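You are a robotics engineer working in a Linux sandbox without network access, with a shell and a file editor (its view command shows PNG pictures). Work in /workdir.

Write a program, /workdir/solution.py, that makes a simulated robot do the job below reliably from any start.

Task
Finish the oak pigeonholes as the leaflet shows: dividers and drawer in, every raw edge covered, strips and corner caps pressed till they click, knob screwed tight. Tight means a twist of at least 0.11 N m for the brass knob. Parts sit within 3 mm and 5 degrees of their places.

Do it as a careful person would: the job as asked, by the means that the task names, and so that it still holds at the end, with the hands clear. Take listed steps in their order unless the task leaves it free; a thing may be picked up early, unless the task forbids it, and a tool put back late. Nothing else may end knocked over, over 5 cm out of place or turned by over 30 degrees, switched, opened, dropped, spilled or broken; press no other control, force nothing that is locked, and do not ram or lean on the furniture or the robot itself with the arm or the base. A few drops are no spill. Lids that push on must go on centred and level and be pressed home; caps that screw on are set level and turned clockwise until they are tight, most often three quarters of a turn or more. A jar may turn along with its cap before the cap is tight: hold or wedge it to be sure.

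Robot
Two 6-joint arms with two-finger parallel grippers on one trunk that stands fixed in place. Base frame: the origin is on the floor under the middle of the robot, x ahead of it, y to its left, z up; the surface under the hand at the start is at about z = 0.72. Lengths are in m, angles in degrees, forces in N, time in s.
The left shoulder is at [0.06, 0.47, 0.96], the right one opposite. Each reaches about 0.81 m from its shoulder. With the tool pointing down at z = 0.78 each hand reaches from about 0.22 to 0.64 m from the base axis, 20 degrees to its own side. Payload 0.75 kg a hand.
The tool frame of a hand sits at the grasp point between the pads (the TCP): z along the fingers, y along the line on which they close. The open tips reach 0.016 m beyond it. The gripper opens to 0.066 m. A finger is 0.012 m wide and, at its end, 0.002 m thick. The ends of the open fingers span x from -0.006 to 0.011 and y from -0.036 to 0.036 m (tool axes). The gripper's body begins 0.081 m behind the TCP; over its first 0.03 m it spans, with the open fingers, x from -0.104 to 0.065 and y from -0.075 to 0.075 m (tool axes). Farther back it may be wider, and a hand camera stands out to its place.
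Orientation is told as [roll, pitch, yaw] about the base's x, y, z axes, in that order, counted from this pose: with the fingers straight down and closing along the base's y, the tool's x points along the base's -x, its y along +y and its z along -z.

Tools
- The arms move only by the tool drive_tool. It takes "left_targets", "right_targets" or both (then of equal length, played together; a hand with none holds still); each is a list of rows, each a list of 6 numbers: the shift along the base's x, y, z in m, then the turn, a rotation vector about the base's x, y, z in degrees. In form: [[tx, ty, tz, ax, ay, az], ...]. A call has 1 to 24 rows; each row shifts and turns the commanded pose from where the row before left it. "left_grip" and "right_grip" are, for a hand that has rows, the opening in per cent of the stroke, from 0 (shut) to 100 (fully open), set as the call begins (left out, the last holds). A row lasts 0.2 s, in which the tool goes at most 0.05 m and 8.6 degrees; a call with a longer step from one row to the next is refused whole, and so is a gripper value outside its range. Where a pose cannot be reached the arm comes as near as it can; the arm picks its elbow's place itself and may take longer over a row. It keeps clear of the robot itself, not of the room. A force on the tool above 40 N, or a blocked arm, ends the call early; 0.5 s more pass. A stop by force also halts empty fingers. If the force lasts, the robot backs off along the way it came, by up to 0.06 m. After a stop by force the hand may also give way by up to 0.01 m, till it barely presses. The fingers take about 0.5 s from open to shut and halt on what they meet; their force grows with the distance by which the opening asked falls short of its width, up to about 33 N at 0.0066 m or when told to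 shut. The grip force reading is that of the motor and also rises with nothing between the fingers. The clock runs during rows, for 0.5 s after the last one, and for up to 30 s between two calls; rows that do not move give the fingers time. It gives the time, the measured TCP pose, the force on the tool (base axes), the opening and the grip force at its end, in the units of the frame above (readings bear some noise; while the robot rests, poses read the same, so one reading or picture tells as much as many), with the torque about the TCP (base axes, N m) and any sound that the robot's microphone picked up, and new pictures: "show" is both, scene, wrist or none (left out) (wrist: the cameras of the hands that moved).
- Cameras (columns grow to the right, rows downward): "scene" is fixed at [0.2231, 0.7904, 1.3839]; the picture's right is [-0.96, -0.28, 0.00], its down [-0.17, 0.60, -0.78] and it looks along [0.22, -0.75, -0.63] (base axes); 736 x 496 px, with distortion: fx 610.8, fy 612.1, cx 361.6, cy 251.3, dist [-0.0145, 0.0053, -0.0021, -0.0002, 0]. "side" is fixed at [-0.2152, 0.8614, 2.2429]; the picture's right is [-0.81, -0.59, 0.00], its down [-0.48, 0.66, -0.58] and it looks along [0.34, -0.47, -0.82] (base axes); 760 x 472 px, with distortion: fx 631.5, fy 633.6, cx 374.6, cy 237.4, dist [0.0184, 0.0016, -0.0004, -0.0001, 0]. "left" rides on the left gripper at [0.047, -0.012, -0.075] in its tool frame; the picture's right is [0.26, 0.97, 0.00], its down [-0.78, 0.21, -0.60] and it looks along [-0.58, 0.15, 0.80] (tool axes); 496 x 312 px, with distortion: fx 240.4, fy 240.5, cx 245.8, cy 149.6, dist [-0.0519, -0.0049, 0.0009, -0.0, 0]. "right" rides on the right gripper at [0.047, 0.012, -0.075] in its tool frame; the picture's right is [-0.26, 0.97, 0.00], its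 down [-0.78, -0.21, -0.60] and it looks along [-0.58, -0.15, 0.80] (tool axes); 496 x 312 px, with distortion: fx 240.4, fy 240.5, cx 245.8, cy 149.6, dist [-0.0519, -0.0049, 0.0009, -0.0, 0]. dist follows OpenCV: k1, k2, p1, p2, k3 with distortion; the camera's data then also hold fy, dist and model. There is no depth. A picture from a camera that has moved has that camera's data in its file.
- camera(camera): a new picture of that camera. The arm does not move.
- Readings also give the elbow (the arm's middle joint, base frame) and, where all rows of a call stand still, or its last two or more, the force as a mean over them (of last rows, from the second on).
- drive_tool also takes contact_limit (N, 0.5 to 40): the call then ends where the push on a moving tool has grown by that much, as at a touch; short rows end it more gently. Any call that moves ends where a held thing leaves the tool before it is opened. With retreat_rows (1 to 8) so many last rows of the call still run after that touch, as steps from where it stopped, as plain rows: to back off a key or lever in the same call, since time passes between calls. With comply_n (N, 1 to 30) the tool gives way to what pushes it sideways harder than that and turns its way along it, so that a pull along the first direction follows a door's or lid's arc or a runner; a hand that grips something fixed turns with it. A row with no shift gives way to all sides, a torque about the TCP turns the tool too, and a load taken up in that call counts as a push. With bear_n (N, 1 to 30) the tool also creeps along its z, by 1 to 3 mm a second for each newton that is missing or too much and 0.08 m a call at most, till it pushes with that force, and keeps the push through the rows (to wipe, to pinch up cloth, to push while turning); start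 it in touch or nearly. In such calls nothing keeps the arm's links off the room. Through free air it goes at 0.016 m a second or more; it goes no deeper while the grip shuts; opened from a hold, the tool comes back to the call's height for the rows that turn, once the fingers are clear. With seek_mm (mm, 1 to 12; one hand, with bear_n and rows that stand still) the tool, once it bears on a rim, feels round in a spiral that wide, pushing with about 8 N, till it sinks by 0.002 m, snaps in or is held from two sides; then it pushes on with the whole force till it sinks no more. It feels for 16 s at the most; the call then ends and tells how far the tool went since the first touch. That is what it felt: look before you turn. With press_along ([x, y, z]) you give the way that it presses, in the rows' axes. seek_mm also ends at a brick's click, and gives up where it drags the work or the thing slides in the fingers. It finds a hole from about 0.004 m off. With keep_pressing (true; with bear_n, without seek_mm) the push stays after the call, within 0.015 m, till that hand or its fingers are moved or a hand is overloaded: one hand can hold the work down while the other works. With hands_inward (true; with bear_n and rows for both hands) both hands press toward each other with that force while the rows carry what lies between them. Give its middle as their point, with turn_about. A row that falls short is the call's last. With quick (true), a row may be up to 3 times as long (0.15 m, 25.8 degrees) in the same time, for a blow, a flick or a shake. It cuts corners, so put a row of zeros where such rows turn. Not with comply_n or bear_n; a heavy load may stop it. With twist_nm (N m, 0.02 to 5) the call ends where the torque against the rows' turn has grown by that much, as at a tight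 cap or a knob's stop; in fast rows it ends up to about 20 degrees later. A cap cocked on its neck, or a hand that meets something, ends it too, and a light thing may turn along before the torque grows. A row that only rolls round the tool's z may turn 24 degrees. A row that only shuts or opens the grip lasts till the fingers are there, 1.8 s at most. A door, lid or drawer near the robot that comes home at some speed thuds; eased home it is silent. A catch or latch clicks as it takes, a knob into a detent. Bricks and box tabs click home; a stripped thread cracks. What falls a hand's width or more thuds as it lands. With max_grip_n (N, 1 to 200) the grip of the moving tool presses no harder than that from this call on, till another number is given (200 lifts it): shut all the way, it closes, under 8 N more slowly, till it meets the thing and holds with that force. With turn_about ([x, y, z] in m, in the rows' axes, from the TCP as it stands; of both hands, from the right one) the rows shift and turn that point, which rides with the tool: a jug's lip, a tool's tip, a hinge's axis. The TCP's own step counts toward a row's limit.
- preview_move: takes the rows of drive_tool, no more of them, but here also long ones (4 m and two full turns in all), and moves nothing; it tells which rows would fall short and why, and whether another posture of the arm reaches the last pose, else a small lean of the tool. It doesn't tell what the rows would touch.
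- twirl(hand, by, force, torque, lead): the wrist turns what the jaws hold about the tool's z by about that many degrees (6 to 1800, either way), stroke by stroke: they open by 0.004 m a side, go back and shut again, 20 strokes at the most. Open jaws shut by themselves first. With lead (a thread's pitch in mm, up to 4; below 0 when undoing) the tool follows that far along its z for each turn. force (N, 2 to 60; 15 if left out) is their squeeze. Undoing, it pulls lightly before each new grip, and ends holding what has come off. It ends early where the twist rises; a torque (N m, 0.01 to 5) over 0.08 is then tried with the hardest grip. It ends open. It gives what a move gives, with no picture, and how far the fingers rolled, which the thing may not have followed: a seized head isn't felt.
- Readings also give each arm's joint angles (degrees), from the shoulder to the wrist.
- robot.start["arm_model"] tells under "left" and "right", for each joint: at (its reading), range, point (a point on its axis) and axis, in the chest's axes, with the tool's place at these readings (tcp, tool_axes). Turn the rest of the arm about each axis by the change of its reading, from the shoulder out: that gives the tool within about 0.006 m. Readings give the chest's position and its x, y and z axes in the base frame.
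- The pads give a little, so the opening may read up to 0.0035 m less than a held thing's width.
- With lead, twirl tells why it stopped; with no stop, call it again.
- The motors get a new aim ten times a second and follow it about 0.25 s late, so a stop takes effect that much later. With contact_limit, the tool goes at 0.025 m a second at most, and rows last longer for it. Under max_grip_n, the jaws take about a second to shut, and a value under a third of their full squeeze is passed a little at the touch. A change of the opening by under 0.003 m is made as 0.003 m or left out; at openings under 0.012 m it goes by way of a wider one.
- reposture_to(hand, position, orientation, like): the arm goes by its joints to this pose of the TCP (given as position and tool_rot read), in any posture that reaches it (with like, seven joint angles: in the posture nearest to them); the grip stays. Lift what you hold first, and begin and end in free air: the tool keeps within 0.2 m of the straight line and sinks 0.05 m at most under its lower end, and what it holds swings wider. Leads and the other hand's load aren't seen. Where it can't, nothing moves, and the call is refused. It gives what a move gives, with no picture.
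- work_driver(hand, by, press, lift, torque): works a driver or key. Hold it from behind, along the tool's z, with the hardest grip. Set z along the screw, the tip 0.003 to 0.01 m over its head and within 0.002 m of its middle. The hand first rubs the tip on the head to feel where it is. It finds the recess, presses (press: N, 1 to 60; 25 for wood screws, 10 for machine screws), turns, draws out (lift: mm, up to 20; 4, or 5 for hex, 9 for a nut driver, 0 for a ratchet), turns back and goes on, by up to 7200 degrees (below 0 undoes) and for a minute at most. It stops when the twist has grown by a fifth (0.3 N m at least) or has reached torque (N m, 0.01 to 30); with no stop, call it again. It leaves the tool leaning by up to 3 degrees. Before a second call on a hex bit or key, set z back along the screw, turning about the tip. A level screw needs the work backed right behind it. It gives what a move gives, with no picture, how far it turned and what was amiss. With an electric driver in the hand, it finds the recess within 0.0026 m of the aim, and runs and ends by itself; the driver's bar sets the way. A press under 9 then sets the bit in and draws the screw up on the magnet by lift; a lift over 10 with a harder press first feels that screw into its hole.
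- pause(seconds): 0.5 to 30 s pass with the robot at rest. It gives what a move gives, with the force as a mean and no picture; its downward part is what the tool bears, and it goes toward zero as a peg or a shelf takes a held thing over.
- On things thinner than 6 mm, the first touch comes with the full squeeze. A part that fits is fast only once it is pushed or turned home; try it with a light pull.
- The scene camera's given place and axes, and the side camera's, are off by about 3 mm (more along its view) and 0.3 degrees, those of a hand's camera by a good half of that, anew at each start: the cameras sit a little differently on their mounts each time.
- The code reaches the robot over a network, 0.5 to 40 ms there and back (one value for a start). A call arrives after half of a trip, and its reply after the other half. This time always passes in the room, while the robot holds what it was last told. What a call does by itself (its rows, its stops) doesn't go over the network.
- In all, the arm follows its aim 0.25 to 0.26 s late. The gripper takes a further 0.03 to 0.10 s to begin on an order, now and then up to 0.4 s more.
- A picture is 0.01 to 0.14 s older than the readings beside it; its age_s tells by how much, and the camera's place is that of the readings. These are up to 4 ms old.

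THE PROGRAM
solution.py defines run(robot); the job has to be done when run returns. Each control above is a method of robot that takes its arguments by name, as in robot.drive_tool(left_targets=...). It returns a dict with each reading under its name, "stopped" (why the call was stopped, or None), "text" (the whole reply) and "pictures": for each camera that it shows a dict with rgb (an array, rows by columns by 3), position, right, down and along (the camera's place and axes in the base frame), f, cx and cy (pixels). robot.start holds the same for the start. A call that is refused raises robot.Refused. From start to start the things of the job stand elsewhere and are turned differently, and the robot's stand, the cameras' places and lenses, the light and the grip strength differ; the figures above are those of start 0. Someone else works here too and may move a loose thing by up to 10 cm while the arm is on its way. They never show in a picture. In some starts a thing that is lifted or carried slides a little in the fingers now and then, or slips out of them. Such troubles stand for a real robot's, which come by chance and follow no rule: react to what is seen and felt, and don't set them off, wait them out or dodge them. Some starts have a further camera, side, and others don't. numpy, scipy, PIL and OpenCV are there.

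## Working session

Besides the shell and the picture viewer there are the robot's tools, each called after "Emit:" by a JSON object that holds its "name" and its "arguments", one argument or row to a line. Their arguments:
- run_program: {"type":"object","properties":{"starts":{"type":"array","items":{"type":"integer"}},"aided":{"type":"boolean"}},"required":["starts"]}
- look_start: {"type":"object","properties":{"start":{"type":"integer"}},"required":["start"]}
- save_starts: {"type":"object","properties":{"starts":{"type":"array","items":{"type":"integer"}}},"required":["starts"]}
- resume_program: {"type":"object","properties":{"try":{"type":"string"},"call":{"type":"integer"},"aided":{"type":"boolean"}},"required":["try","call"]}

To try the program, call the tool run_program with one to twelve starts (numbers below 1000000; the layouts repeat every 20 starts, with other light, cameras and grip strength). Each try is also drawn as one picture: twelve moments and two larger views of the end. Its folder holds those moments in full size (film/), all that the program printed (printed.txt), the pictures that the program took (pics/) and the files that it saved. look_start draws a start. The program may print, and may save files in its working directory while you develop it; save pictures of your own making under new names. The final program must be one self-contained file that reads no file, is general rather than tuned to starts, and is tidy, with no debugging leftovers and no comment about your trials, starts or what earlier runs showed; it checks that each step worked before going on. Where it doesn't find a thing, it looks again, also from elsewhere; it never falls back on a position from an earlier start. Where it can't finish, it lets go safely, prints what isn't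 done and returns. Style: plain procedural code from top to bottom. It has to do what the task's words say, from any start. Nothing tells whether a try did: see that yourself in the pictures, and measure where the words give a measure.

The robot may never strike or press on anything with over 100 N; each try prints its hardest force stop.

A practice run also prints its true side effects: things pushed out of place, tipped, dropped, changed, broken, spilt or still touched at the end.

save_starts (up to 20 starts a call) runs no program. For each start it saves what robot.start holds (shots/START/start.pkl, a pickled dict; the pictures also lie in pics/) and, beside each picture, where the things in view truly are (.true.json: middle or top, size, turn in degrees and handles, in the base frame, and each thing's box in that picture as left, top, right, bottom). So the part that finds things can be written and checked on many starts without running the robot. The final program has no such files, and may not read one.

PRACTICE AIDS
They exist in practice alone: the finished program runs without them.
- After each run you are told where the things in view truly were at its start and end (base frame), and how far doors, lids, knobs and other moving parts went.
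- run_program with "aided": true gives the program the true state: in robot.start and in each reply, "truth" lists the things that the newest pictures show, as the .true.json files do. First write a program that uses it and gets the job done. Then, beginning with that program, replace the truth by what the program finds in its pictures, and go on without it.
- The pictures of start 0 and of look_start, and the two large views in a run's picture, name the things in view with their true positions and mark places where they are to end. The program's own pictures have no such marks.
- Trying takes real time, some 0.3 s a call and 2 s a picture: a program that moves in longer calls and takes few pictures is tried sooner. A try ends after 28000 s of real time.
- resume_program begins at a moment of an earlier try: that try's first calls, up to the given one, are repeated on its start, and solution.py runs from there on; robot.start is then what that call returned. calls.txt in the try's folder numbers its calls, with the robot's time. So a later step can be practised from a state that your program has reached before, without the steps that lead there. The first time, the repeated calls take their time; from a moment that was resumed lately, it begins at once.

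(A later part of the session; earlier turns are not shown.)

```bash
cd /workdir; cat src/c_wsearch.py src/c_xfallen.py src/d_kin.py src/e_track.py
```

```text
# ---------------------------------------------------------------- searching

def top_view(view, camera, centre, half, scale):
    """The picture's changes of colour along x and y on the level plane through the centre."""
    steps = np.arange(-half, half + 1) * scale
    points = apply(inv(camera), np.stack(np.broadcast_arrays(steps[None], steps[:, None], 0.0), -1) + centre)
    pixels = project(view, points)
    seen = in_frame(view, pixels, 3) & (points[..., 2] > 15) & (sample(view["robot"], pixels) == 0)
    colour = cv2.GaussianBlur(np.log(sample(view["rgb"], pixels) + 12) @ COLOUR_AXES.T, (0, 0), 1.0)
    seen = ndimage.binary_erosion(seen, iterations=2)[..., None]
    return np.gradient(colour, axis=1) * seen, np.gradient(colour, axis=0) * seen


def likely_poses(view, camera, shape, T, radius, count):
    """Level poses within a radius of T at which the outline of the shape's top shows best."""
    points, steps = shape["points"], shape["steps"]
    top = (points[:, 2] > points[:, 2].max() - 0.01) & (np.abs(steps[:, 2]) < 1e-6)
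    points, steps = points[top], steps[top]
    size = np.hypot(*points[:, :2].T).max()
    scale = max(0.7, size / 70)
    own, half = int(size / scale) + 2, int((size + radius) / scale) + 2
    along_x, along_y = top_view(view, camera, T[:3, 3] + (0, 0, points[0, 2]), half, scale)
    normals = np.radians(np.arange(12) * 15)
    strengths = [np.linalg.norm(along_x * np.cos(a) + along_y * np.sin(a), axis=2) for a in normals]
    strengths = [np.tanh((one - strengths[i - 6]) / 0.05).astype(np.float32) for i, one in enumerate(strengths)]
    yaws, scores = np.arange(0, 180, np.clip(np.degrees(2.5 * scale / size), 2, 15)), []
    for yaw in yaws:
        cells = np.round(apply(pose(yaw=yaw), points)[:, :2] / scale).astype(int) + own
        bins = np.round((np.degrees(np.arctan2(steps[:, 1], steps[:, 0])) + yaw + 90) / 15).astype(int) % 12
        score = 0
        for i in np.unique(bins):
            template = np.zeros((2 * own + 1, 2 * own + 1), np.float32)
            template[cells[bins == i, 1], cells[bins == i, 0]] = 1
            score = score + cv2.matchTemplate(strengths[i], template, cv2.TM_CCORR)
        scores.append(score)
    best, which = np.max(scores, 0), np.argmax(scores, 0)
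    rows, columns = np.nonzero(best == ndimage.maximum_filter(best, int(8 / scale) | 1))
    order = np.argsort(-best[rows, columns])[:count]
    return [pose(*(T[:2, 3] + (np.array([column, row]) + own - half) * scale), T[2, 3], yaws[which[row, column]] + flip)
            for row, column in zip(rows[order], columns[order]) for flip in (0, 180)]


def find_kit(bodies, picture):
    """The kit's pose in the base frame from a fixed camera's picture, or None."""
    view = read_picture(picture)
    found, most = None, 250
    for kit in likely_poses(view, view["stated"], bodies["carcass"][0], pose(450, 0, TABLE_TOP + 18), 250, 5):
        for prior in (spread(5, 5, 6, 0.3, 0.3, 1.5), spread(2, 2, 3, 0.2, 0.2, 0.5)):
            camera = inv(kit) @ view["stated"]
            step, _, fitted, shown = match(view, bodies, camera, list(bodies), pose(), prior, "camera")
            kit = kit @ inv(from_step(step))
            NOTE("kit", to_step(kit), fitted, shown)
            if fitted < 0.4 * shown:
                break
        if fitted > max(most, 0.55 * shown):
            found, most = kit, fitted
            if fitted > 0.7 * shown:
                break
    return found


def fit_body(bodies, view, camera, name, T, prior):
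    """The pose near T at which a body fits the picture best, and how many of its edge points fit and are in view."""
    step, _, fitted, shown = match(view, {**bodies, name: (bodies[name][0], T)}, camera, [name], T, prior, "bodies")
    return T @ from_step(step), fitted, shown


# ---------------------------------------------------------------- finding a part that has fallen

HUE_AXES = np.array([(0.33, 0.34, 0.33), (1.0, -1.6, 0.6), (0.0, 1.0, -1.0)]).T
HUES = np.log(COLOURS + 6) @ HUE_AXES
HUE_SPREAD = (0.35, 0.035, 0.16)
LOOKS = {"veneer": (HUES[STRIP] - (0.2, 0, -0.03), (0.45, 0.04, 0.18)),
         "brass": (HUES[BRASS], (0.7, 0.16, 0.35))}
SHADING, FACETS, SINKING, TOPPLING = 0.35, 0.15, 0.1, 0.035
COMPASS = np.array([pose(yaw=yaw)[:3, 0] for yaw in range(0, 360, 15)])
HEAD = pose(z=-5)


def add_clues(view, camera, bodies, part):
    """Adds to a view how much more each pixel looks like the part than like the drawing (-1 to 1)."""
    look = "veneer" if part["kind"] == "strip" else "brass"
    rows, columns = np.mgrid[0.5:view["size"][1]:2, 0.5:view["size"][0]:2]
    maps = cast(bodies, camera, rays_of(view, np.c_[columns.ravel(), rows.ravel()]))
    depth, drawn = (cv2.resize(one.reshape(rows.shape).astype(np.float32), view["size"], interpolation=cv2.INTER_NEAREST)
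                    for one in maps[:2])
    drawn, free = drawn.astype(int), view["robot"] == 0
    hue = np.log(cv2.GaussianBlur(view["rgb"], (0, 0), 0.8) + 6) @ HUE_AXES
    plain = free & np.isin(drawn, (BOARD, RAW))
    hue -= np.median((hue - HUES[drawn])[plain], 0)
    usual = HUES.copy()
    for paint in np.flatnonzero(np.bincount(drawn[free]) > 2500):
        usual[paint] = np.median(hue[free & (drawn == paint)], 0)
    alien = np.sum(((hue - usual[drawn]) / HUE_SPREAD) ** 2, 2)
    unlike = np.sum(((hue - LOOKS[look][0]) / LOOKS[look][1]) ** 2, 2)
    same = np.isin(drawn, (*VENEERS, FRONT) if look == "veneer" else BRASSES) | (drawn == NOTHING)
    odds = np.tanh((np.where(same, np.minimum(unlike, 8), np.minimum(alien, 11) - 1) - unlike) / 6)
    return {**view, "camera": camera, "depth": depth, "odds": (odds * free).astype(np.float32), "light": hue[..., 0],
            "alike": free & (unlike < 8)}


def odds_at(views, points):
    """The summed odds of the views that can see each point."""
    total = 0
    for view in views:
        local = apply(inv(view["camera"]), points.reshape(-1, 3))
        pixels = project(view, local)
        seen = in_frame(view, pixels, 1) & (local[:, 2] > 15) & (local[:, 2] < sample(view["depth"], pixels) + 2)
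        total = total + seen * sample(view["odds"], pixels)
    return total.reshape(points.shape[:-1])


def rough_pose(views, part, centre, reach):
    """The pose of the middle of a fallen part's head, with x along a strip, and the mean odds there."""
    grid = np.moveaxis(np.mgrid[-reach:reach:4, -reach:reach:4, -14:130:4], 0, -1) + (*centre[:2], 0)
    odds = ndimage.uniform_filter(odds_at(views, grid), 3 if part["kind"] != "strip" else 1).ravel()
    grid, length = grid.reshape(-1, 3), part["size"][0]
    if part["kind"] != "strip":
        return pose(*grid[odds.argmax()]), odds.max()
    ends = np.random.default_rng(0).choice(grid[np.argsort(-odds)[:int(3 * length)]], (2, 2000))
    ways = ends[1] - ends[0] + (0.1, 0, 0)
    ways /= np.linalg.norm(ways, axis=1, keepdims=True)
    lines = ends[0][:, None] + ways[:, None] * np.arange(-length, length, 4)[:, None]
    odds = ndimage.uniform_filter1d(odds_at(views, lines), int(length / 4), axis=1, mode="constant")
    best, middle = np.unravel_index(odds.argmax(), odds.shape)
    x, y, z = ways[best]
    return pose(*lines[best, middle], np.degrees(np.arctan2(y, x)), -np.degrees(np.arcsin(z))), odds.max()


def patches(views, part, T, count):
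    """Some rays of each view that pass near a part's rough pose, with their clues."""
    half = np.array([part["size"][0] / 2 + 16, 20, 20])
    found = []
    for view in views:
        pixels = np.random.default_rng(0).permutation(np.argwhere(view["robot"] == 0))
        rays = rays_of(view, pixels[:, ::-1].astype(float))
        local = inv(T) @ view["camera"]
        near, far = slabs(local[:3, 3], 1 / (rays @ local[:3, :3].T + 1e-9), -half, half)
        hit = np.flatnonzero((near.max(1) < far.min(1)) & (near.max(1) > 0))
        rows, columns = pixels[hit[:count]].T
        found.append({"camera": view["camera"], "rays": rays[hit[:count]], "weight": max(len(hit) / count, 1),
                      **{key: view[key][rows, columns] for key in ("depth", "odds", "light", "alike")}})
    return found


def cover(clues, part, T):
    """Sums over the pixels that the part would cover at this pose: their number, their odds and how they fit its faces."""
    blocks = [(lo, hi, np.arange(3), cuts, radius) for lo, hi, _, cuts, radius in part["shape"]["blocks"]]
    drums = [(top, r, h, (3, 2), rounded) for top, r, h, paints, rounded in part["shape"]["drums"] if GREY not in paints]
    sums = np.array([1.0, 0.0, 0.0])
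    for clue in clues:
        depth, face, _ = cast({"part": ({"blocks": blocks, "drums": drums}, T)}, clue["camera"], clue["rays"])
        seen = depth < clue["depth"] + 1
        face, light = face[seen & clue["alike"]], clue["light"][seen & clue["alike"]]
        shading = 0.0
        if len(face) > 20:
            # Each face is evenly lit, and differently from the next.
            shares, light = np.bincount(face) / len(face), light - light.mean()
            explained = np.sum((np.bincount(face, light) / len(face)) ** 2 / (shares + 1e-9)) / (light.var() + 0.01)
            shading = len(face) * (SHADING * explained - FACETS * (1 - shares @ shares))
        sums += clue["weight"] * np.array([seen.sum(), clue["odds"][seen].sum(), shading])
    return sums


def solid_map(bodies, part, T):
    """How deep each point about a part's rough pose lies in a body (below 0: off it), mm by mm, and the grid's frame."""
    half = np.array([part["size"][0] // 2 + 24, 32, 32])
    frame, deepest = T @ pose(*-half), np.zeros((2 * half).astype(int))
    points = apply(frame, np.argwhere(deepest == 0))

    def inside(points, lo, hi):
        return np.minimum(points - lo, hi - points).min(1)

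    for shape, place in bodies.values():
        local = apply(inv(place), points)
        least, most = local.min(0), local.max(0)
        for lo, hi, _, cuts, _ in shape["blocks"]:
            if np.all(lo < most) and np.all(hi > least):
                within = np.flatnonzero(inside(local, lo, hi) > 0)
                holes = [np.hypot(*(local[within] - top)[:, :2].T) - r for top, r, h, _, _ in shape["drums"] if not h]
                depths = [inside(local[within], lo, hi)] + [-inside(local[within], p, q) for p, q, _ in cuts] + holes
                deepest.flat[within] = np.maximum(deepest.flat[within], np.min(depths, 0))
    return deepest - np.maximum(ndimage.distance_transform_edt(deepest == 0) - 1, 0), frame


def best_cover(clues, solids, part, T, area, stride, tries):
    """The pose near T at which the part covers most evidence, propped up on all sides and sunk into nothing."""
    turn = np.degrees(2 / part["size"][0])
    scale = stride * np.array([1, 1, 1, 7, turn, turn])
    shape = part["shape"]
    points = (shape["points"] - 0.3 * shape["radii"][:, None] * shape["faces"].sum(1))[shape["lottery"] < 300 / len(shape["points"])]

    def moved(step):
        return T @ HEAD @ from_step(step * scale) @ inv(HEAD)

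    def loss(step):
        at = moved(step)
        sunk = ndimage.map_coordinates(solids[0], apply(inv(solids[1]) @ at, points).T, order=1, mode="nearest")
        beyond = COMPASS @ (apply(at, points) - (at @ HEAD)[:3, 3]).T > 0
        unpropped = np.where(beyond, -sunk, 99).min(1).max()
        unrest = SINKING * max(sunk.max() - 0.3, 0) + TOPPLING * max(unpropped - 0.3, 0)
        return unrest - cover(clues, part, at)[1:].sum() / area

    best = optimize.minimize(loss, np.zeros(6), method="Nelder-Mead",
                             options={"initial_simplex": np.eye(7, 6) - 0.15, "maxfev": tries, "adaptive": True})
    return best.fun, moved(best.x)


def fallen_pose(views, bodies, part, rough, places):
    """The pose of a fallen part, however it lies; it may also sit in one of the given places."""
    if part["kind"] == "strip":
        lies = [pose(roll=roll) for roll in range(0, 360, 45)]
    else:
        lies = [pose(yaw=yaw, pitch=pitch) for pitch in (0, 55, 90, 180) for yaw in range(0, 360 if pitch % 180 else 90, 30)]
    fits = [(0, rough @ lie @ inv(HEAD)) for lie in lies]
    fits += [(0, place) for place in places if np.linalg.norm(place[:3, 3] - rough[:3, 3]) < 20]
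    solids = solid_map(bodies, part, rough)
    for keep, rays, stride, tries in ((len(fits), 1000, 3.0, 110), (7, 2500, 2.0, 160), (3, 5000, 1.0, 200)):
        clues = patches(views, part, fits[0][1] @ HEAD, rays)
        area = cover(clues, part, fits[0][1])[0]
        fits = sorted((best_cover(clues, solids, part, T, area, stride, tries) for _, T in fits[:keep]), key=lambda fit: fit[0])
        NOTE("fits", *[f"{m:.3f}:{np.degrees(np.arctan2(T[2, 1] if part['kind'] == 'strip' else np.hypot(T[2, 0], T[2, 1]), T[2, 2])):.0f}" for m, T in fits[:8]])
    return fits[0][1]


def evidence(views, part, T):
    """The mean odds over the part's outline at this pose, or None if it is out of sight."""
    area, odds, _ = cover(patches(views, part, T @ HEAD, 4000), part, T)
    return odds / area if area > 100 else None


# ---------------------------------------------------------------- the arms' joints

JOINTS = [0, 1, 3, 4, 5, 6]
SOFTNESS = np.array([1.0, 0.28, 0.27, 1.8, 1.05, 5.3])
SAG = np.array([0.0, 0.15, 0.12, 0.35, 0.35, 0.35])
FRICTION = np.array([0.28, 0.0, 0.38, 0.11, 0.12, 0.25])
LOAD_FRICTION = np.array([0.0, 0.62, 0.0, 0.0, 0.0, 0.0])
DOWN = np.diag([-1.0, 1.0, -1.0, 1.0])


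def arm_geometry(start, hand):
    model = start["arm_model"][hand]
    chest = np.array(start["chest position"])
    tool = np.eye(4)
    tool[:3, :3] = Rotation.from_matrix(np.array(model["tool_axes"]).T).as_matrix()
    tool[:3, 3] = (model["tcp"] + chest) * 1000
    axes = np.array(model["axis"])[JOINTS]
    return {"at": np.array(model["at"])[JOINTS], "range": np.array(model["range"])[JOINTS], "tool": tool,
            "points": (np.array(model["point"])[JOINTS] + chest) * 1000,
            "axes": axes / np.linalg.norm(axes, axis=1, keepdims=True)}


def forward(geometry, joints):
    """The tool's pose, its motion (mm, degrees; base axes) per degree of each joint, and the joints' places."""
    turns = Rotation.from_rotvec(geometry["axes"] * np.radians(joints - geometry["at"])[:, None]).as_matrix()
    T, axes, points = np.eye(4), [], []
    for turn, axis, point in zip(turns, geometry["axes"], geometry["points"]):
        axes.append(T[:3, :3] @ axis)
        points.append(apply(T, point))
        link = np.eye(4)
        link[:3, :3], link[:3, 3] = turn, point - turn @ point
        T = T @ link
    T, axes, points = T @ geometry["tool"], np.array(axes), np.array(points)
    return T, np.r_[np.radians(np.cross(axes, T[:3, 3] - points)).T, axes.T], points


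def gap(target, T):
    """The shift and turn, in the parent's axes, from the pose T to the target."""
    turn = Rotation.from_matrix(target[:3, :3] @ T[:3, :3].T).as_rotvec()
    return np.r_[target[:3, 3] - T[:3, 3], np.degrees(turn)]


def inverse(geometry, target, joints):
    """Joint angles for a pose, and by how much they miss it."""
    joints = np.array(joints, float)
    for _ in range(60):
        T, J, _ = forward(geometry, joints)
        miss = gap(target, T)
        if np.abs(miss).max() < 1e-3:
            break
        step = np.linalg.solve(J.T @ J + 1e-4 * np.eye(6), J.T @ miss)
        joints += step / max(1.0, np.abs(step).max() / 12)
        joints[2] = max(joints[2], 14.0)
    return joints, np.abs(miss).max()


def read_tool(reply, hand):
    return pose(*np.array(reply[hand + "_position"]) * 1000, *reply[hand + "_tool_rot"][::-1]) @ DOWN


def droop(geometry, joints):
    """By how many degrees the arm's own weight holds each joint behind its aim."""
    T, J, points = forward(geometry, joints)
    torque = np.zeros(6)
    for carriers, mass, centre in ((2, 0.8, (points[1] + points[2]) / 2), (4, 0.7, (points[2] + points[4]) / 2),
                                   (6, 1.0, apply(T, (-20, 10, -120)))):
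        lever = np.cross(centre - points[:carriers], (0, 0, 9.81e-3 * mass))
        torque[:carriers] += np.sum(lever * J[3:, :carriers].T, 1)
    return SAG * torque


def aim_for(geometry, joints, slack, load=0.0):
    """The command under which the joints come to these angles, moving in the directions of the slack."""
    sag = droop(geometry, joints)
    return forward(geometry, joints + sag + (FRICTION + LOAD_FRICTION * np.abs(sag)) * slack + load)[0]


# ---------------------------------------------------------------- where the hands really are

BASE, OFFSETS, MOUNT, LOCAL = (slice(i, i + 6) for i in range(0, 24, 6))
LOCAL_SPREAD = spread(0.6, 0.6, 0.6, 0.14, 0.14, 0.14)
SLACKER = spread(1.6, 1, 2, 0.8, 4, 1.2)
FINGER_HULLS = [np.array([(-1.5, 0, 16), (8.3, 0, 16), (8.3, 2, 16), (-1.5, 2, 16), (-28, 7, -60), (-28, 30, -60),
                          (22, 6, -50), (22, 30, -50)], float),
                np.array([(x, y, z) for x, z in ((20, -44), (31, -52), (31, -66), (0, -66)) for y in (7, 30)], float)]
FINGER_LINES = np.array([[(-2.64, 0.22, 12), (-19.39, 4.78, -35)], [(9.03, 3.45, 12), (18.52, 23.6, -35)]])
TIP, TIP_EDGE = np.array([3.4, 0.0, 15.8]), np.array([8.5, 0.0, 15.8])


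def new_arm(start, hand):
    """An arm's readings, and the errors that lie between them and its true pose in the kit's frame."""
    geometry, tool = arm_geometry(start, hand), read_tool(start, hand)
    joints = inverse(geometry, tool, np.array(start[hand + "_joint angles"])[JOINTS])[0]
    cov = spread(6, 6, 6, 0.4, 0.4, 0.4, 0.5, 0.7, 0.9, 2, 2, 1.5, 1.2, 1.2, 1.8, 0.2, 0.2, 0.2, 0, 0, 0, 0, 0, 0)
    cov[LOCAL, LOCAL] = LOCAL_SPREAD
    return {"hand": hand, "geometry": geometry, "joints": joints, "width": start[hand + "_grip_width"] * 1000,
            "base": pose(), "offsets": np.zeros(6), "local": np.zeros(6), "cov": cov,
            "mount": inv(tool) @ read_picture(start["pictures"][hand])["stated"],
            "aim": forward(geometry, joints + droop(geometry, joints))[0], "slack": np.zeros(6),
            "target": None, "force": np.zeros(3), "held": None, "grasp": pose(), "grasped": pose(), "play": None,
            "failed": []}


def tool_pose(arm):
    return arm["base"] @ forward(arm["geometry"], arm["joints"] + arm["offsets"])[0] @ from_step(arm["local"])


def joints_for(arm, target, near):
    """The joint readings at which the tool truly has this pose, and by how much they miss it."""
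    wanted = inv(arm["base"]) @ target @ inv(from_step(arm["local"]))
    joints, miss = inverse(arm["geometry"], wanted, near + arm["offsets"])
    return joints - arm["offsets"], miss


def take_readings(cell, reply):
    """Follows both arms to their new readings; what was learnt for one spot fades as a hand leaves it."""
    cell["reply"] = reply
    heard = str(reply.get("heard") or "")
    cell["clicks"] += heard.count("snap") - heard.count("pop")
    for hand, arm in cell["arms"].items():
        tool = read_tool(reply, hand)
        moved = gap(tool, forward(arm["geometry"], arm["joints"])[0])
        kept = np.exp(-np.linalg.norm(moved[:3]) / 250 - np.linalg.norm(moved[3:]) / 60 - 0.01)
        arm["joints"] = inverse(arm["geometry"], tool, np.array(reply[hand + "_joint angles"])[JOINTS])[0]
        arm["width"] = reply[hand + "_grip_width"] * 1000
        arm["local"] *= kept
        arm["cov"][LOCAL] *= kept
        arm["cov"][:, LOCAL] *= kept
        arm["cov"][LOCAL, LOCAL] += (1 - kept ** 2) * LOCAL_SPREAD
        if arm["held"]:
            place_body(cell, arm["held"], tool_pose(arm) @ arm["grasp"])


def place_body(cell, name, T):
    cell["bodies"][name] = (cell["bodies"][name][0], T)


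def without(bodies, name):
    return {other: body for other, body in bodies.items() if other != name}


def camera_errors(arm):
    """How each of the arm's errors moves its camera, as a step in the camera's frame."""
    T, J, _ = forward(arm["geometry"], arm["joints"] + arm["offsets"])
    from_tool = step_map(inv(arm["mount"]))
    in_tool = np.r_[T[:3, :3].T @ J[:3], T[:3, :3].T @ J[3:]]
    return np.c_[step_map(inv(tool_pose(arm) @ arm["mount"])), from_tool @ in_tool, np.eye(6), from_tool]


def correct_arm(arm, H, step, info):
    """Spreads a measured step over the arm's errors (a Kalman update)."""
    cov, prior = arm["cov"], H @ arm["cov"] @ H.T
    info = np.linalg.solve(np.eye(6) + info @ spread(0.15, 0.15, 0.15, 0.05, 0.05, 0.05), info)
    change = cov @ H.T @ np.linalg.solve(prior, step)
    cov -= cov @ H.T @ np.linalg.solve(np.eye(6) + info @ prior, info) @ H @ cov
    arm["cov"] = (cov + cov.T) / 2
    arm["base"] = from_step(change[BASE]) @ arm["base"]
    arm["offsets"] += change[OFFSETS]
    arm["mount"] = arm["mount"] @ from_step(change[MOUNT])
    arm["local"] += change[LOCAL]


def finger_points(arm, points, side):
    """Points of one finger in the camera's frame."""
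    return apply(inv(arm["mount"]), (points + (0, arm["width"] / 2, 0)) * (1, side, 1))


def hand_view(arm, picture):
    """A hand camera's picture with its own fingers masked."""
    view = read_picture(picture)
    fingers = np.zeros(view["robot"].shape, np.uint8)
    for side in (-1, 1):
        for hull in FINGER_HULLS:
            mixes = np.linspace(hull[:, None], hull[None], 5).reshape(-1, 3)
            pixels = project(view, finger_points(arm, mixes, side))
            cv2.fillConvexPoly(fingers, cv2.convexHull(np.round(pixels).astype(np.int32)), 1)
    return {**view, "hand": arm["hand"], "robot": np.maximum(view["robot"], cv2.dilate(fingers, np.ones((3, 3), np.uint8)))}


def calibrate_mount(arm, picture):
    """Finds how the camera sits on the hand from the outline of the fingers."""
    view = read_picture(picture)
    view["robot"][:] = 0
    for reach, tries in ((14, 60), (4, 0)):
        points, normals = [], []
        for side in (-1, 1):
            middle = project(view, finger_points(arm, FINGER_LINES.mean((0, 1)), side))
            for ends in FINGER_LINES:
                line = finger_points(arm, np.linspace(*ends, 30), side)
                pixels = project(view, line)
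                normal = np.gradient(pixels, axis=0)[:, ::-1] * (1, -1)
                normal *= np.sign(normal[15] @ (pixels[15] - middle)) / np.hypot(*normal.T)[:, None]
                points.append(line)
                normals.append(normal)
        points = np.concatenate(points)
        edges = {"point": points, "pixel": project(view, points), "normal": np.concatenate(normals),
                 "before": np.full(len(points), ROBOT), "after": np.full(len(points), TABLE)}
        offsets, scores, _ = edge_candidates(view, edges, reach, 3)
        step, info = solve_edges(-edge_jacobian(view, edges, pose()), offsets, scores, np.zeros(6),
                                 arm["cov"][MOUNT, MOUNT], tries)
        arm["mount"] = arm["mount"] @ from_step(step)
    correct_arm(arm, np.eye(24)[MOUNT], np.zeros(6), info / 4)


def locate_hand(cell, arm, view, wanted):
    """Corrects the arm's pose from a picture of things whose poses are known; tells whether they fitted."""
    H = camera_errors(arm)
    camera = tool_pose(arm) @ arm["mount"]
    step, info, fitted, shown = match(view, cell["bodies"], camera, wanted, camera, H @ arm["cov"] @ H.T, "camera")
    good = fitted > max(30, 0.45 * shown)
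    if good:
        correct_arm(arm, H, step, info)
    NOTE("hand", arm["hand"], step, fitted, shown, "" if good else "BAD")
    return good


def fit_held(cell, arm, view, grasp, prior):
    """The grasp near a given one at which the held part fits a hand's view, and how many edge points fit and show."""
    tool, name, viewer = tool_pose(arm), arm["held"], cell["arms"][view["hand"]]
    place_body(cell, name, tool @ grasp)
    camera = tool_pose(viewer) @ viewer["mount"]
    step, _, fitted, shown = match(view, cell["bodies"], camera, [name], tool @ pose(*TIP), prior, "bodies")
    return pose(*TIP) @ from_step(step) @ pose(*-TIP) @ grasp, fitted, shown


def locate_held(cell, arm, view):
    """Corrects where the held part sits in the fingers; it may have slid down or swung round in them."""
    down = -tool_pose(arm)[2, :3] * (1, 0, 1)
    slack = np.outer(np.r_[4 * down, 0, 0, 0], np.r_[4 * down, 0, 0, 0]) + arm["play"] * SLACKER
    near = fit_held(cell, arm, view, arm["grasped"], arm["play"])
    far = fit_held(cell, arm, view, arm["grasped"], slack)
    if max(near[1], far[1]) < 0.5 * near[2] and cell["parts"][arm["held"]]["depths"][0] > 12:
        starts = (pose(*TIP + fall * down, 0, swing) @ pose(*-TIP) for fall, swing in product(range(-7, 29, 7), (-10, 0, 10)))
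        far = max((fit_held(cell, arm, view, start @ arm["grasped"], slack) for start in starts), key=lambda fit: fit[1])
    slid = far[1] > max(near[1] + np.clip(0.4 * far[2], 12, 22), 0.5 * far[2])
    NOTE("held", to_step(pose(*-TIP) @ near[0] @ inv(arm["grasped"]) @ pose(*TIP)), *near[1:], "| far", to_step(pose(*-TIP) @ far[0] @ inv(arm["grasped"]) @ pose(*TIP)), *far[1:], "SLID" if slid else "")
    if slid:
        arm["grasp"] = arm["grasped"] = far[0]
    elif near[1] > 0.35 * near[2]:
        arm["grasp"] = near[0]
    place_body(cell, arm["held"], tool_pose(arm) @ arm["grasp"])
```

```bash
cd /workdir; cat src/f_move.py src/g_plan.py
```

```text
# ---------------------------------------------------------------- moving

JOINT_STRIDE = 13.0


def shifted(T, step):
    """The pose after a shift and a turn about its own origin, both in the parent's axes."""
    out = from_step(np.asarray(step, float))
    out[:3, :3] = out[:3, :3] @ T[:3, :3]
    out[:3, 3] += T[:3, 3]
    return out


def between(start, end, stride, turn):
    """Poses along the straight way, at most a stride (mm) and a turn (degrees) apart."""
    way = gap(end, start)
    count = max(1, int(np.ceil(max(np.linalg.norm(way[:3]) / stride, np.linalg.norm(way[3:]) / turn))))
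    return [shifted(start, way * (i + 1) / count) for i in range(count)]


def send(cell, arm, aims, **options):
    """Commands these poses (base frame) row by row; gives the reply."""
    rows, last = [], arm["aim"]
    for aim in aims:
        for T in between(last, aim, 49, 8.5):
            rows.append((gap(T, last) * (1e-3, 1e-3, 1e-3, 1, 1, 1)).tolist())
            last = T
    if "grip" in options:
        options[arm["hand"] + "_grip"] = float(np.clip(options.pop("grip") / 0.66, 0, 100))
    for first in range(0, len(rows), 24):
        reply = cell["robot"].drive_tool(**{arm["hand"] + "_targets": rows[first:first + 24]}, **options)
        take_readings(cell, reply)
        if reply["stopped"]:
            break
    arm["aim"] = last
    if reply["stopped"] or "out of reach" in reply["text"]:
        arm["slack"] = np.zeros(6)
        rest_aim(arm, 1.0)
    if arm["held"] and ("left the tool" in (reply["stopped"] or "") or arm["width"] < 1.0):
        name, arm["held"] = arm["held"], None
        raise Slipped(f"the {name} slipped out of the {arm['hand']} hand")
    if reply["stopped"] and "twist_nm" not in options:
        raise Trouble(f"the {arm['hand']} hand was stopped: {reply['stopped']}")
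    return reply


def rest_aim(arm, trust):
    """Draws the remembered aim toward the one that explains where the free arm has come to rest."""
    arm["aim"] = shifted(arm["aim"], trust * gap(aim_for(arm["geometry"], arm["joints"], arm["slack"]), arm["aim"]))


def joint_path(arm, targets, stride, turn, start=None):
    """Joint readings along straight lines through the targets, and the number of each one's target."""
    T = tool_pose(arm) if start is None else start
    path, legs = [joints_for(arm, T, arm["joints"])[0]], [0]
    low, high = arm["geometry"]["range"].T
    for leg, target in enumerate(targets):
        steps = between(T, target, stride, turn)
        for i, T in enumerate(steps):
            joints, miss = joints_for(arm, T, path[-1])
            straight = joints[2] < 22 or joints[4] < 11
            if miss > 0.1 or straight or np.any(joints < low + 2) or np.any(joints > high - 2):
                raise Trouble(f"the {arm['hand']} arm can't reach {np.round(target[:3, 3])}")
            count = int(np.abs(joints - path[-1]).max() / JOINT_STRIDE) + 2
            path.extend(np.linspace(path[-1], joints, count)[1:])
            legs.extend(np.linspace(legs[-1], leg + (i + 1) / len(steps), count)[1:])
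    return path, legs


def follow(cell, arm, path, forces, point, **options):
    """Leads the joints along a path in spite of droop and friction, while a point of the tool pushes with forces."""
    aims, last = [], path[0]
    for joints, force in zip(path[1:], forces[1:]):
        T, J, _ = forward(arm["geometry"], joints)
        force = force @ arm["base"][:3, :3]
        load = SOFTNESS * (np.degrees(force @ J[:3]) + np.cross(T[:3, :3] @ point, force) @ J[3:]) / 1000
        turning = np.abs(joints + load - last) > 0.06
        arm["slack"] = np.where(turning, np.sign(joints + load - last), arm["slack"])
        last = np.where(turning, joints + load, last)
        aims.append(aim_for(arm["geometry"], joints, arm["slack"], load))
    return send(cell, arm, aims + aims[-1:], **options)


def move(cell, arm, *targets, stride=35.0, turn=7.0, **options):
    """Takes the tool through free air by these true poses of the kit's frame."""
    path, _ = joint_path(arm, targets, stride, turn)
    reply = follow(cell, arm, path, np.zeros((len(path), 3)), TIP, **options)
    rest_aim(arm, 0.6)
    arm["target"], arm["force"] = None, np.zeros(3)
    NOTE("move", arm["hand"], gap(tool_pose(arm), targets[-1]))
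    return reply


def bear(cell, arm, *steps, point=TIP, stride=2.5, turn=1.0, **options):
    """Works in touch with things: each step is a pose to go toward and a force (N) to push with there."""
    targets, forces = zip(*steps)
    path, legs = joint_path(arm, targets, stride, turn, arm["target"])
    forces = np.array([arm["force"], *forces], float)
    forces = np.array([np.interp(legs, np.arange(len(forces)), column) for column in forces.T]).T
    arm["target"], arm["force"] = targets[-1], forces[-1]
    return follow(cell, arm, path, forces, point, **options)


def set_grip(cell, arm, width, **options):
    return send(cell, arm, [arm["aim"]], grip=width, **options)


def picture_from(cell, arm):
    reply = send(cell, arm, [arm["aim"]], show="wrist")
    return hand_view(arm, reply["pictures"][arm["hand"]])


def tool_at(point, yaw, lean=0.0):
    """The tool's pose with its fingertips at this point; a positive lean points them along the yaw's direction."""
    return pose(*point, yaw, -lean) @ DOWN @ pose(*-TIP)


# ---------------------------------------------------------------- planning how a part is carried

WRIST, KNUCKLES = np.array([0.0, 0.0, -200.0]), np.array([-12.0, 0.0, -69.0])
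PLATE, PLATE_BERTH = np.array([67.0, 0.0, 748.0]), 226.0
EASY_REACH, FULL_REACH, WRISTS_APART = 555.0, 590.0, 170.0
JOINT_MARGINS = (15, 7, 15, 15, 15, 15)
PALM = np.array([(x, s * y, z) for x, y, z in ((-20, 75, -81), (20, 75, -81), (-104, 25, -81), (62, 28, -68))
                 for s in (-1, 1)], float)
STAND = pose(-152, 0, 84, 90)
FREE_SPOTS = [(0, 350, 0), (40, 300, 0), (-30, 485, -18), (-30, -480, -18), (15, -480, -18), (90, -480, -18)]
OPEN_TO_TAKE, OPEN_TO_LEAVE, RUN_UP = 14.0, 9.0, 13.0
NARROWER = [(OPEN_TO_TAKE, 1), (9, 1), (6, 0.8), (5, 0.2)]


def lies_fallen(cell, name):
    return name in cell["loose"] and cell["parts"][name]["kind"] in SMALL


def raised(T, height):
    return pose(z=height) @ T


def to_shoulder(arm, T):
    """The way from the wrist to the shoulder when the tool has this pose."""
    return apply(arm["base"], arm["geometry"]["points"][1]) - apply(T, WRIST)


def posture_for(arm, T):
    """The arm's usual joint readings for a pose, and by how much they miss it."""
    joints, miss = joints_for(arm, T, np.array([40.0, 20.0, 80.0, 0.0, 70.0, 40.0]))
    joints[5] = (joints[5] + 180) % 360 - 180
    return joints, miss


def reaches(arm, T):
    """Whether the arm holds this pose with all joints well inside their ranges, and clear of the robot's own plate."""
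    from_plate = (apply(inv(arm["base"]) @ T, KNUCKLES) - PLATE)[::2]
    if np.linalg.norm(to_shoulder(arm, T)) > FULL_REACH or np.linalg.norm(from_plate) < PLATE_BERTH:
        return False
    (joints, miss), (low, high) = posture_for(arm, T), arm["geometry"]["range"].T
    return miss < 0.1 and joints[4] > 15 and np.all(np.minimum(joints - low, high - joints) > JOINT_MARGINS)


@lru_cache(maxsize=500)
def hand_points(width):
    """Points all through the hand at this opening, and the room that each is to be given."""
    hulls = [(hull + (0, min(width, 66) / 2, 0)) * (1, side, 1) for hull in FINGER_HULLS for side in (-1, 1)] + [PALM]
    points = np.concatenate([np.linspace(a, b, 20) for hull in hulls for i, a in enumerate(hull) for b in hull[:i]])
    return points, np.clip(0.5 + 0.15 * (TIP[2] - points[:, 2]), 0.5, 4.0)


def keeps_off(bodies, T, points, margin):
    """Whether points of the frame T all keep their margin from all bodies."""
    for shape, place in bodies.values():
        local = apply(inv(place) @ T, points)
        least, most = local.min(0) - np.max(margin), local.max(0) + np.max(margin)
        for lo, hi in shape["solids"]:
            if np.all(lo < most) and np.all(hi > least) and np.any(np.linalg.norm(local - np.clip(local, lo, hi), axis=1) < margin):
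                return False
    return True


def hand_is_clear(bodies, T, width, care=1.0, berth=0.0):
    """Whether the hand keeps off all bodies at this pose and opening."""
    points, margin = hand_points(round(width, 1))
    return keeps_off(bodies, T, points, care * margin + berth)


def room_to_take(cell, part, plan, start):
    """Whether the hand reaches the part and has room about it; notes in the plan how wide it is to open."""
    arm, T = cell["arms"][plan["hand"]], start @ inv(plan["grasp"])
    bodies = {**cell["bodies"], part["name"]: (part["shape"], start)}
    if not reaches(arm, T) or any(np.abs(gap(T, failed)).max() < 12 for failed in arm["failed"]):
        return False
    for spare, care in NARROWER if lies_fallen(cell, part["name"]) else NARROWER[:1]:
        if hand_is_clear(bodies, T, plan["width"] + spare, care):
            plan["opening"] = plan["width"] + spare
            return reaches(arm, raised(T, 50)) and hand_is_clear(without(bodies, part["name"]), T, plan["width"], care)
    return False


def entry_pose(part, plan, x, y, z, dip=0.0, roll=0.0, skew=0.0):
    """The part's pose with the leading corner of its foot this far from the corner of the hole's mouth.

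    x and y count toward that corner; dip and roll are shares of the part's full tilt; skew is a turn in degrees.
    """
    (sx, sy), (length, width, depth) = plan["lead"], part["foot"]
    corner = pose(yaw=plan["yaw"]) @ pose(sx * length / 2, sy * width / 2, -depth)
    pitch = dip * np.degrees(part["dip"] / part["size"][0])
    tilt = pose(sx * x, sy * y, z, 0, sx * pitch, -sy * roll * part["roll"])
    return raised(plan["seat"], part["travel"]) @ pose(yaw=skew) @ corner @ tilt @ inv(corner)


def room_to_seat(cell, part, plan):
    """Whether the arm reaches all poses in which the part is put in, and the hand keeps clear in them."""
    arm, to_tool, others = cell["arms"][plan["hand"]], inv(plan["grasp"]), without(cell["bodies"], part["name"])
    tilted = entry_pose(part, plan, 0, 0, part["entry"][0][2], 1, 1) @ to_tool
    leave = entry_pose(part, plan, 0, 0, -part["loose"]) @ to_tool
    return (all(reaches(arm, T) for T in (leave, raised(leave, part["loose"] + 10), raised(tilted, 25)))
            and hand_is_clear(others, leave, plan["width"] + OPEN_TO_LEAVE)
            and (part["kind"] not in CLICKING or hand_is_clear(others, raised(tilted, 1.5), plan["width"])))


def strain(arm, T):
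    """How awkward a pose is for the arm: far out, or with the hand turned from the arm's own direction."""
    way = to_shoulder(arm, T)
    return (max(np.linalg.norm(way) - EASY_REACH, 0) / 20) ** 2 + np.arctan2(way @ T[:3, 1], way @ T[:3, 0]) ** 2 / 5


def carrying_plans(cell, part, start, goal, hands):
    """Ways for one hand to take a part from a pose (None: from the other hand) to a goal, the easiest first."""
    length, plans = part["size"][0], []
    bulk = length * part["size"][1] * part["foot"][2]
    alongs = np.multiply(part["alongs"], length)
    leans = range(0, 60 if part["kind"] in ("cap", "knob") and part["name"] in cell["loose"] else 45, 5)
    for depth, yaw, lean, along in product(part["depths"], part["yaws"], leans, alongs):
        to_tool = pose(yaw=yaw) @ tool_at((along, 0, 6 * np.sin(np.radians(lean)) - depth), 0, lean)
        effort = (lean / 30) ** 2 + (along / length / 0.18) ** 2 + (bulk * along / 1.5e6) ** 2
        effort += (part["depths"][0] - depth) / 12
        for hand, turn in product(hands, part["turns"]):
            arm, seat = cell["arms"][hand], goal @ pose(yaw=turn)
            tools = [T @ to_tool for T in (start, raised(seat, part["travel"])) if T is not None]
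            if all(np.linalg.norm(to_shoulder(arm, T)) < FULL_REACH for T in tools):
                lead = np.where(to_shoulder(arm, tools[-1]) @ (seat @ pose(yaw=yaw))[:3, :2] > 0, 1, -1)
                lead[0] *= -1 if part["kind"] == "strip" else 1
                plans.append({"cost": effort + sum(strain(arm, T) for T in tools), "hand": hand, "grasp": inv(to_tool),
                              "width": part["size"][1], "depth": depth, "yaw": yaw, "seat": seat, "lead": lead,
                              "place": goal, "final": goal is part["home"]})
    return (plan for plan in sorted(plans, key=lambda plan: plan["cost"])
            if (start is None or room_to_take(cell, part, plan, start)) and room_to_seat(cell, part, plan))


def best_plan(cell, part, start, goal):
    return next(carrying_plans(cell, part, start, goal, list(cell["arms"])), None)


def odd_grips(part, up):
    """Tool poses in the part's frame that pinch it from about above, with the width there and the effort they take."""
    strip, points = part["kind"] == "strip", part["shape"]["points"] - HEAD[:3, 3]
    for angle, depth in product(range(0, 360, 90 if part["kind"] == "cap" else 15), (5.5, 3.8, 2, 0, -2.6, -4)):
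        across = (pose(roll=angle) if strip else pose(yaw=angle))[:3, 1]
        tilt, askew = abs(across @ up), strip and angle % 90 > 0
        if tilt > (0.15 if askew else 0.8):
            continue
        down = np.cross(across, np.cross(across, up)) / np.sqrt(1 - tilt ** 2)
        spans = [points[points @ down < level] @ across for level in (depth - 2, depth + 0.3)]
        if not len(spans[0]) or depth < 1 and not strip:
            continue
        tapering = np.ptp(spans[1]) > np.ptp(spans[0]) + 0.2
        square = HEAD @ pose(*depth * down + (spans[1].min() + spans[1].max()) / 2 * across)
        square[:3, :3] = np.c_[np.cross(across, down), across, down]
        for lean, along in product((0, 15, -15, 30, -30, 42, -42), off_middles(part)):
            effort = (tilt / 0.6) ** 2 + (lean / 30) ** 2 + (5.5 - depth) / 5 + 1.5 * askew + 3 * tapering + abs(along) / 50
            yield pose(along) @ square @ pose(pitch=lean) @ pose(*-TIP), np.ptp(spans[1]), effort


def off_middles(part):
    """Where along its length a fallen part may be held, so that its middle is left to the other hand."""
    length = part["size"][0]
    alongs = {round(min(0.25 * length, 36)), round(length / 2 - 19)} if part["kind"] == "strip" else {0}
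    return sorted(alongs | {-along for along in alongs})


def lifting_plans(cell, part, start):
    """Ways to pick up a fallen part that lies at this pose, roughly the easiest first."""
    plans = [{"cost": effort + strain(arm, start @ to_tool), "hand": hand, "grasp": inv(to_tool), "width": width, "depth": 14}
             for to_tool, width, effort in odd_grips(part, start[2, :3]) for hand, arm in cell["arms"].items()]
    for plan in sorted(plans, key=lambda plan: plan["cost"]):
        if plan["cost"] < 13 and room_to_take(cell, part, plan, start):
            yield {**plan, "cost": plan["cost"] + (OPEN_TO_TAKE + plan["width"] - plan["opening"]) / 4}


def hands_fit_together(giving, taking):
    """Whether two hands can hold the same part, each with its own fingers shut or open."""
    if np.linalg.norm(apply(giving["grasp"] @ inv(taking["grasp"]), WRIST) - WRIST) < WRISTS_APART + 30:
        return False
    for spare in (0, 0), (0, OPEN_TO_TAKE), (OPEN_TO_TAKE, 0), (0, OPEN_TO_TAKE / 2), (OPEN_TO_TAKE / 2, 0):
        (one, _), (other, margin) = hand_points(giving["width"] + spare[0]), hand_points(taking["width"] + spare[1])
        apart = cKDTree(one).query(apply(giving["grasp"] @ inv(taking["grasp"]), other), distance_upper_bound=10)[0]
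        if np.any(apart < 2.5 + margin):
            return False
    return True


def resting_places(cell, part):
    """Where one hand can leave a part for the other: free-standing, or loose in a like part's empty place."""
    if part["kind"] == "divider":
        return [STAND]
    return [other["home"] for name, other in cell["parts"].items()
            if name not in cell["fitted"] and other is not part and other["size"] == part["size"]]


def plan_carry(cell, part, start):
    """The next leg of a part's way home from this pose, or None."""
    plans = [best_plan(cell, part, start, part["home"])]
    if not plans[0] or plans[0]["cost"] > 3.5:
        for place in resting_places(cell, part):
            first, second = best_plan(cell, part, start, place), best_plan(cell, part, place, part["home"])
            if first and second:
                plans.append({**first, "cost": first["cost"] + second["cost"] + 3})
    return min((plan for plan in plans if plan), key=lambda plan: plan["cost"], default=None)


def plan_hand_over(cell, part, start):
    """The plans by which one hand lifts a fallen part and the other takes it the right way up, or None."""
    goals = [place for place in resting_places(cell, part) if best_plan(cell, part, place, part["home"])]
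    takings = [plan for goal, hand in product([part["home"]] + goals, cell["arms"])
               for plan in islice(carrying_plans(cell, part, None, goal, [hand]), 30)]
    pairs = [pair for pair in product(islice(lifting_plans(cell, part, start), 60), takings) if pair[0]["hand"] != pair[1]["hand"]]
    pairs.sort(key=lambda pair: pair[0]["cost"] + pair[1]["cost"] + 3 * (not pair[1]["final"]))
    return next((pair for pair in pairs if hands_fit_together(*pair)), None)


def plan_legs(cell, part, start):
    """The plans by which a part is lifted from a pose and put in; a fallen one may have to be laid down elsewhere first."""
    plan = plan_carry(cell, part, start)
    if plan or not lies_fallen(cell, part["name"]):
        return plan, plan
    return plan_hand_over(cell, part, start) or (next(lifting_plans(cell, part, start), None), None)


def is_handy(lifting, plan):
    """Whether these plans for a fallen part are easy enough not to push it elsewhere first."""
    return bool(lifting) and (lifting is plan or lifting["cost"] < 7)


def free_places(cell, arm, part, lie):
    """Poses on clear ground at which the hand can lay its part down, the easiest first.

    A cap or the knob is laid the same way up as it lay, a strip with the hand upright.
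    """
    x, y, z = arm["grasp"][2, :3] * (0, -1, -1) if part["kind"] == "strip" else lie[2, :3]
    lie = pose(pitch=np.degrees(np.arctan2(-x, np.hypot(y, z))), roll=np.degrees(np.arctan2(y, z)))
    points, others, places = part["shape"]["points"], without(cell["bodies"], part["name"]), []
    for (x, y, ground), yaw in product(FREE_SPOTS, range(0, 360, 30)):
        T = pose(x, y, ground - apply(lie, points)[:, 2].min(), yaw) @ lie
        tool, (x, y, _) = T @ inv(arm["grasp"]), apply(T, points).T
        if (x.min() > -150 and np.abs(y).max() < 510 and reaches(arm, tool) and reaches(arm, raised(tool, 100))
                and keeps_off(others, raised(T, 3), points, 2) and keeps_off(others, raised(T, 21), points, 20)
                and hand_is_clear(others, tool, arm["width"] + OPEN_TO_LEAVE, 0.5)):
            places.append((strain(arm, tool), T))
    return [T for _, T in sorted(places, key=lambda place: place[0])]


def plan_lay_down(cell, arm, part, lie):
    """The free place from which the held part is most easily taken on, else the place where it lay."""
    def effort(T):
        lifting, plan = plan_legs(cell, part, T)
        return 99 if not plan else plan["cost"] + (lifting is not plan) * (lifting["cost"] + 3)

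    return min(free_places(cell, arm, part, lie)[:8], key=effort, default=lie)


def pushing_poses(cell, part, way, distance):
    """Hands and tool poses just behind a fallen part, from which the shut fingertips can push it this far along a way."""
    points, others = apply(cell["bodies"][part["name"]][1], part["shape"]["points"]), without(cell["bodies"], part["name"])
    rear = points[points @ way < (points @ way).min() + 3]
    spot = (rear.min(0) + rear.max(0)) / 2 - RUN_UP * way
    spot[2] = max(spot[2] - 4, points[:, 2].min() + 3)
    heading, touches = np.degrees(np.arctan2(way[1], way[0])), []
    for (hand, arm), turn, lean, spin in product(cell["arms"].items(), range(0, 360, 45), (0, 15, 30, 42), (90, -90, 0, 180)):
        tool = pose(*spot, heading + turn, -lean) @ pose(yaw=spin - turn) @ DOWN @ pose(*-TIP)
        touches.append((strain(arm, tool) + (lean / 30) ** 2 + (spin % 180 == 0), hand, tool))
    for _, hand, tool in sorted(touches, key=lambda touch: touch[0])[:150]:
        stages = [pose(*run * way) @ tool for run in np.linspace(0, distance + RUN_UP, 6)]
        stages += [raised(stages[0], 50), raised(stages[-1], 50)]
        if (hand_is_clear(cell["bodies"], tool, 0, 0.5)
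                and all(hand_is_clear(others, stage, 0) and reaches(cell["arms"][hand], stage) for stage in stages)):
            yield hand, tool


def plan_push(cell, part):
    """A hand, its pose and the shift by which it pushes a fallen part to where the fingers get round it, or None."""
    T, shape, strip = cell["bodies"][part["name"]][1], part["shape"], part["kind"] == "strip"
    core = apply(T, shape["points"] - 1.6 * shape["faces"].sum(1))[::3]
    headings = np.degrees(np.arctan2(T[1, 0], T[0, 0])) + np.array([0, 180]) if strip else range(0, 360, 30)
    for distance, heading in product((35, 55, 85), sorted(headings, key=lambda heading: np.cos(np.radians(heading)))):
        way = pose(yaw=heading)[:3, 0]
        swept = (core + np.linspace(0, distance, 12)[:, None, None] * way).reshape(-1, 3)
        if T[0, 3] + distance * way[0] < -140 or not keeps_off(without(cell["bodies"], part["name"]), pose(), swept, 0.01):
            continue
        touch, after = next(pushing_poses(cell, part, way, distance), None), pose(*distance * way) @ T
        if touch and is_handy(next(lifting_plans(cell, part, after), None), None) and is_handy(*plan_legs(cell, part, after)):
            return {"hand": touch[0], "tool": touch[1], "shift": (distance + RUN_UP) * way}
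    return None
```

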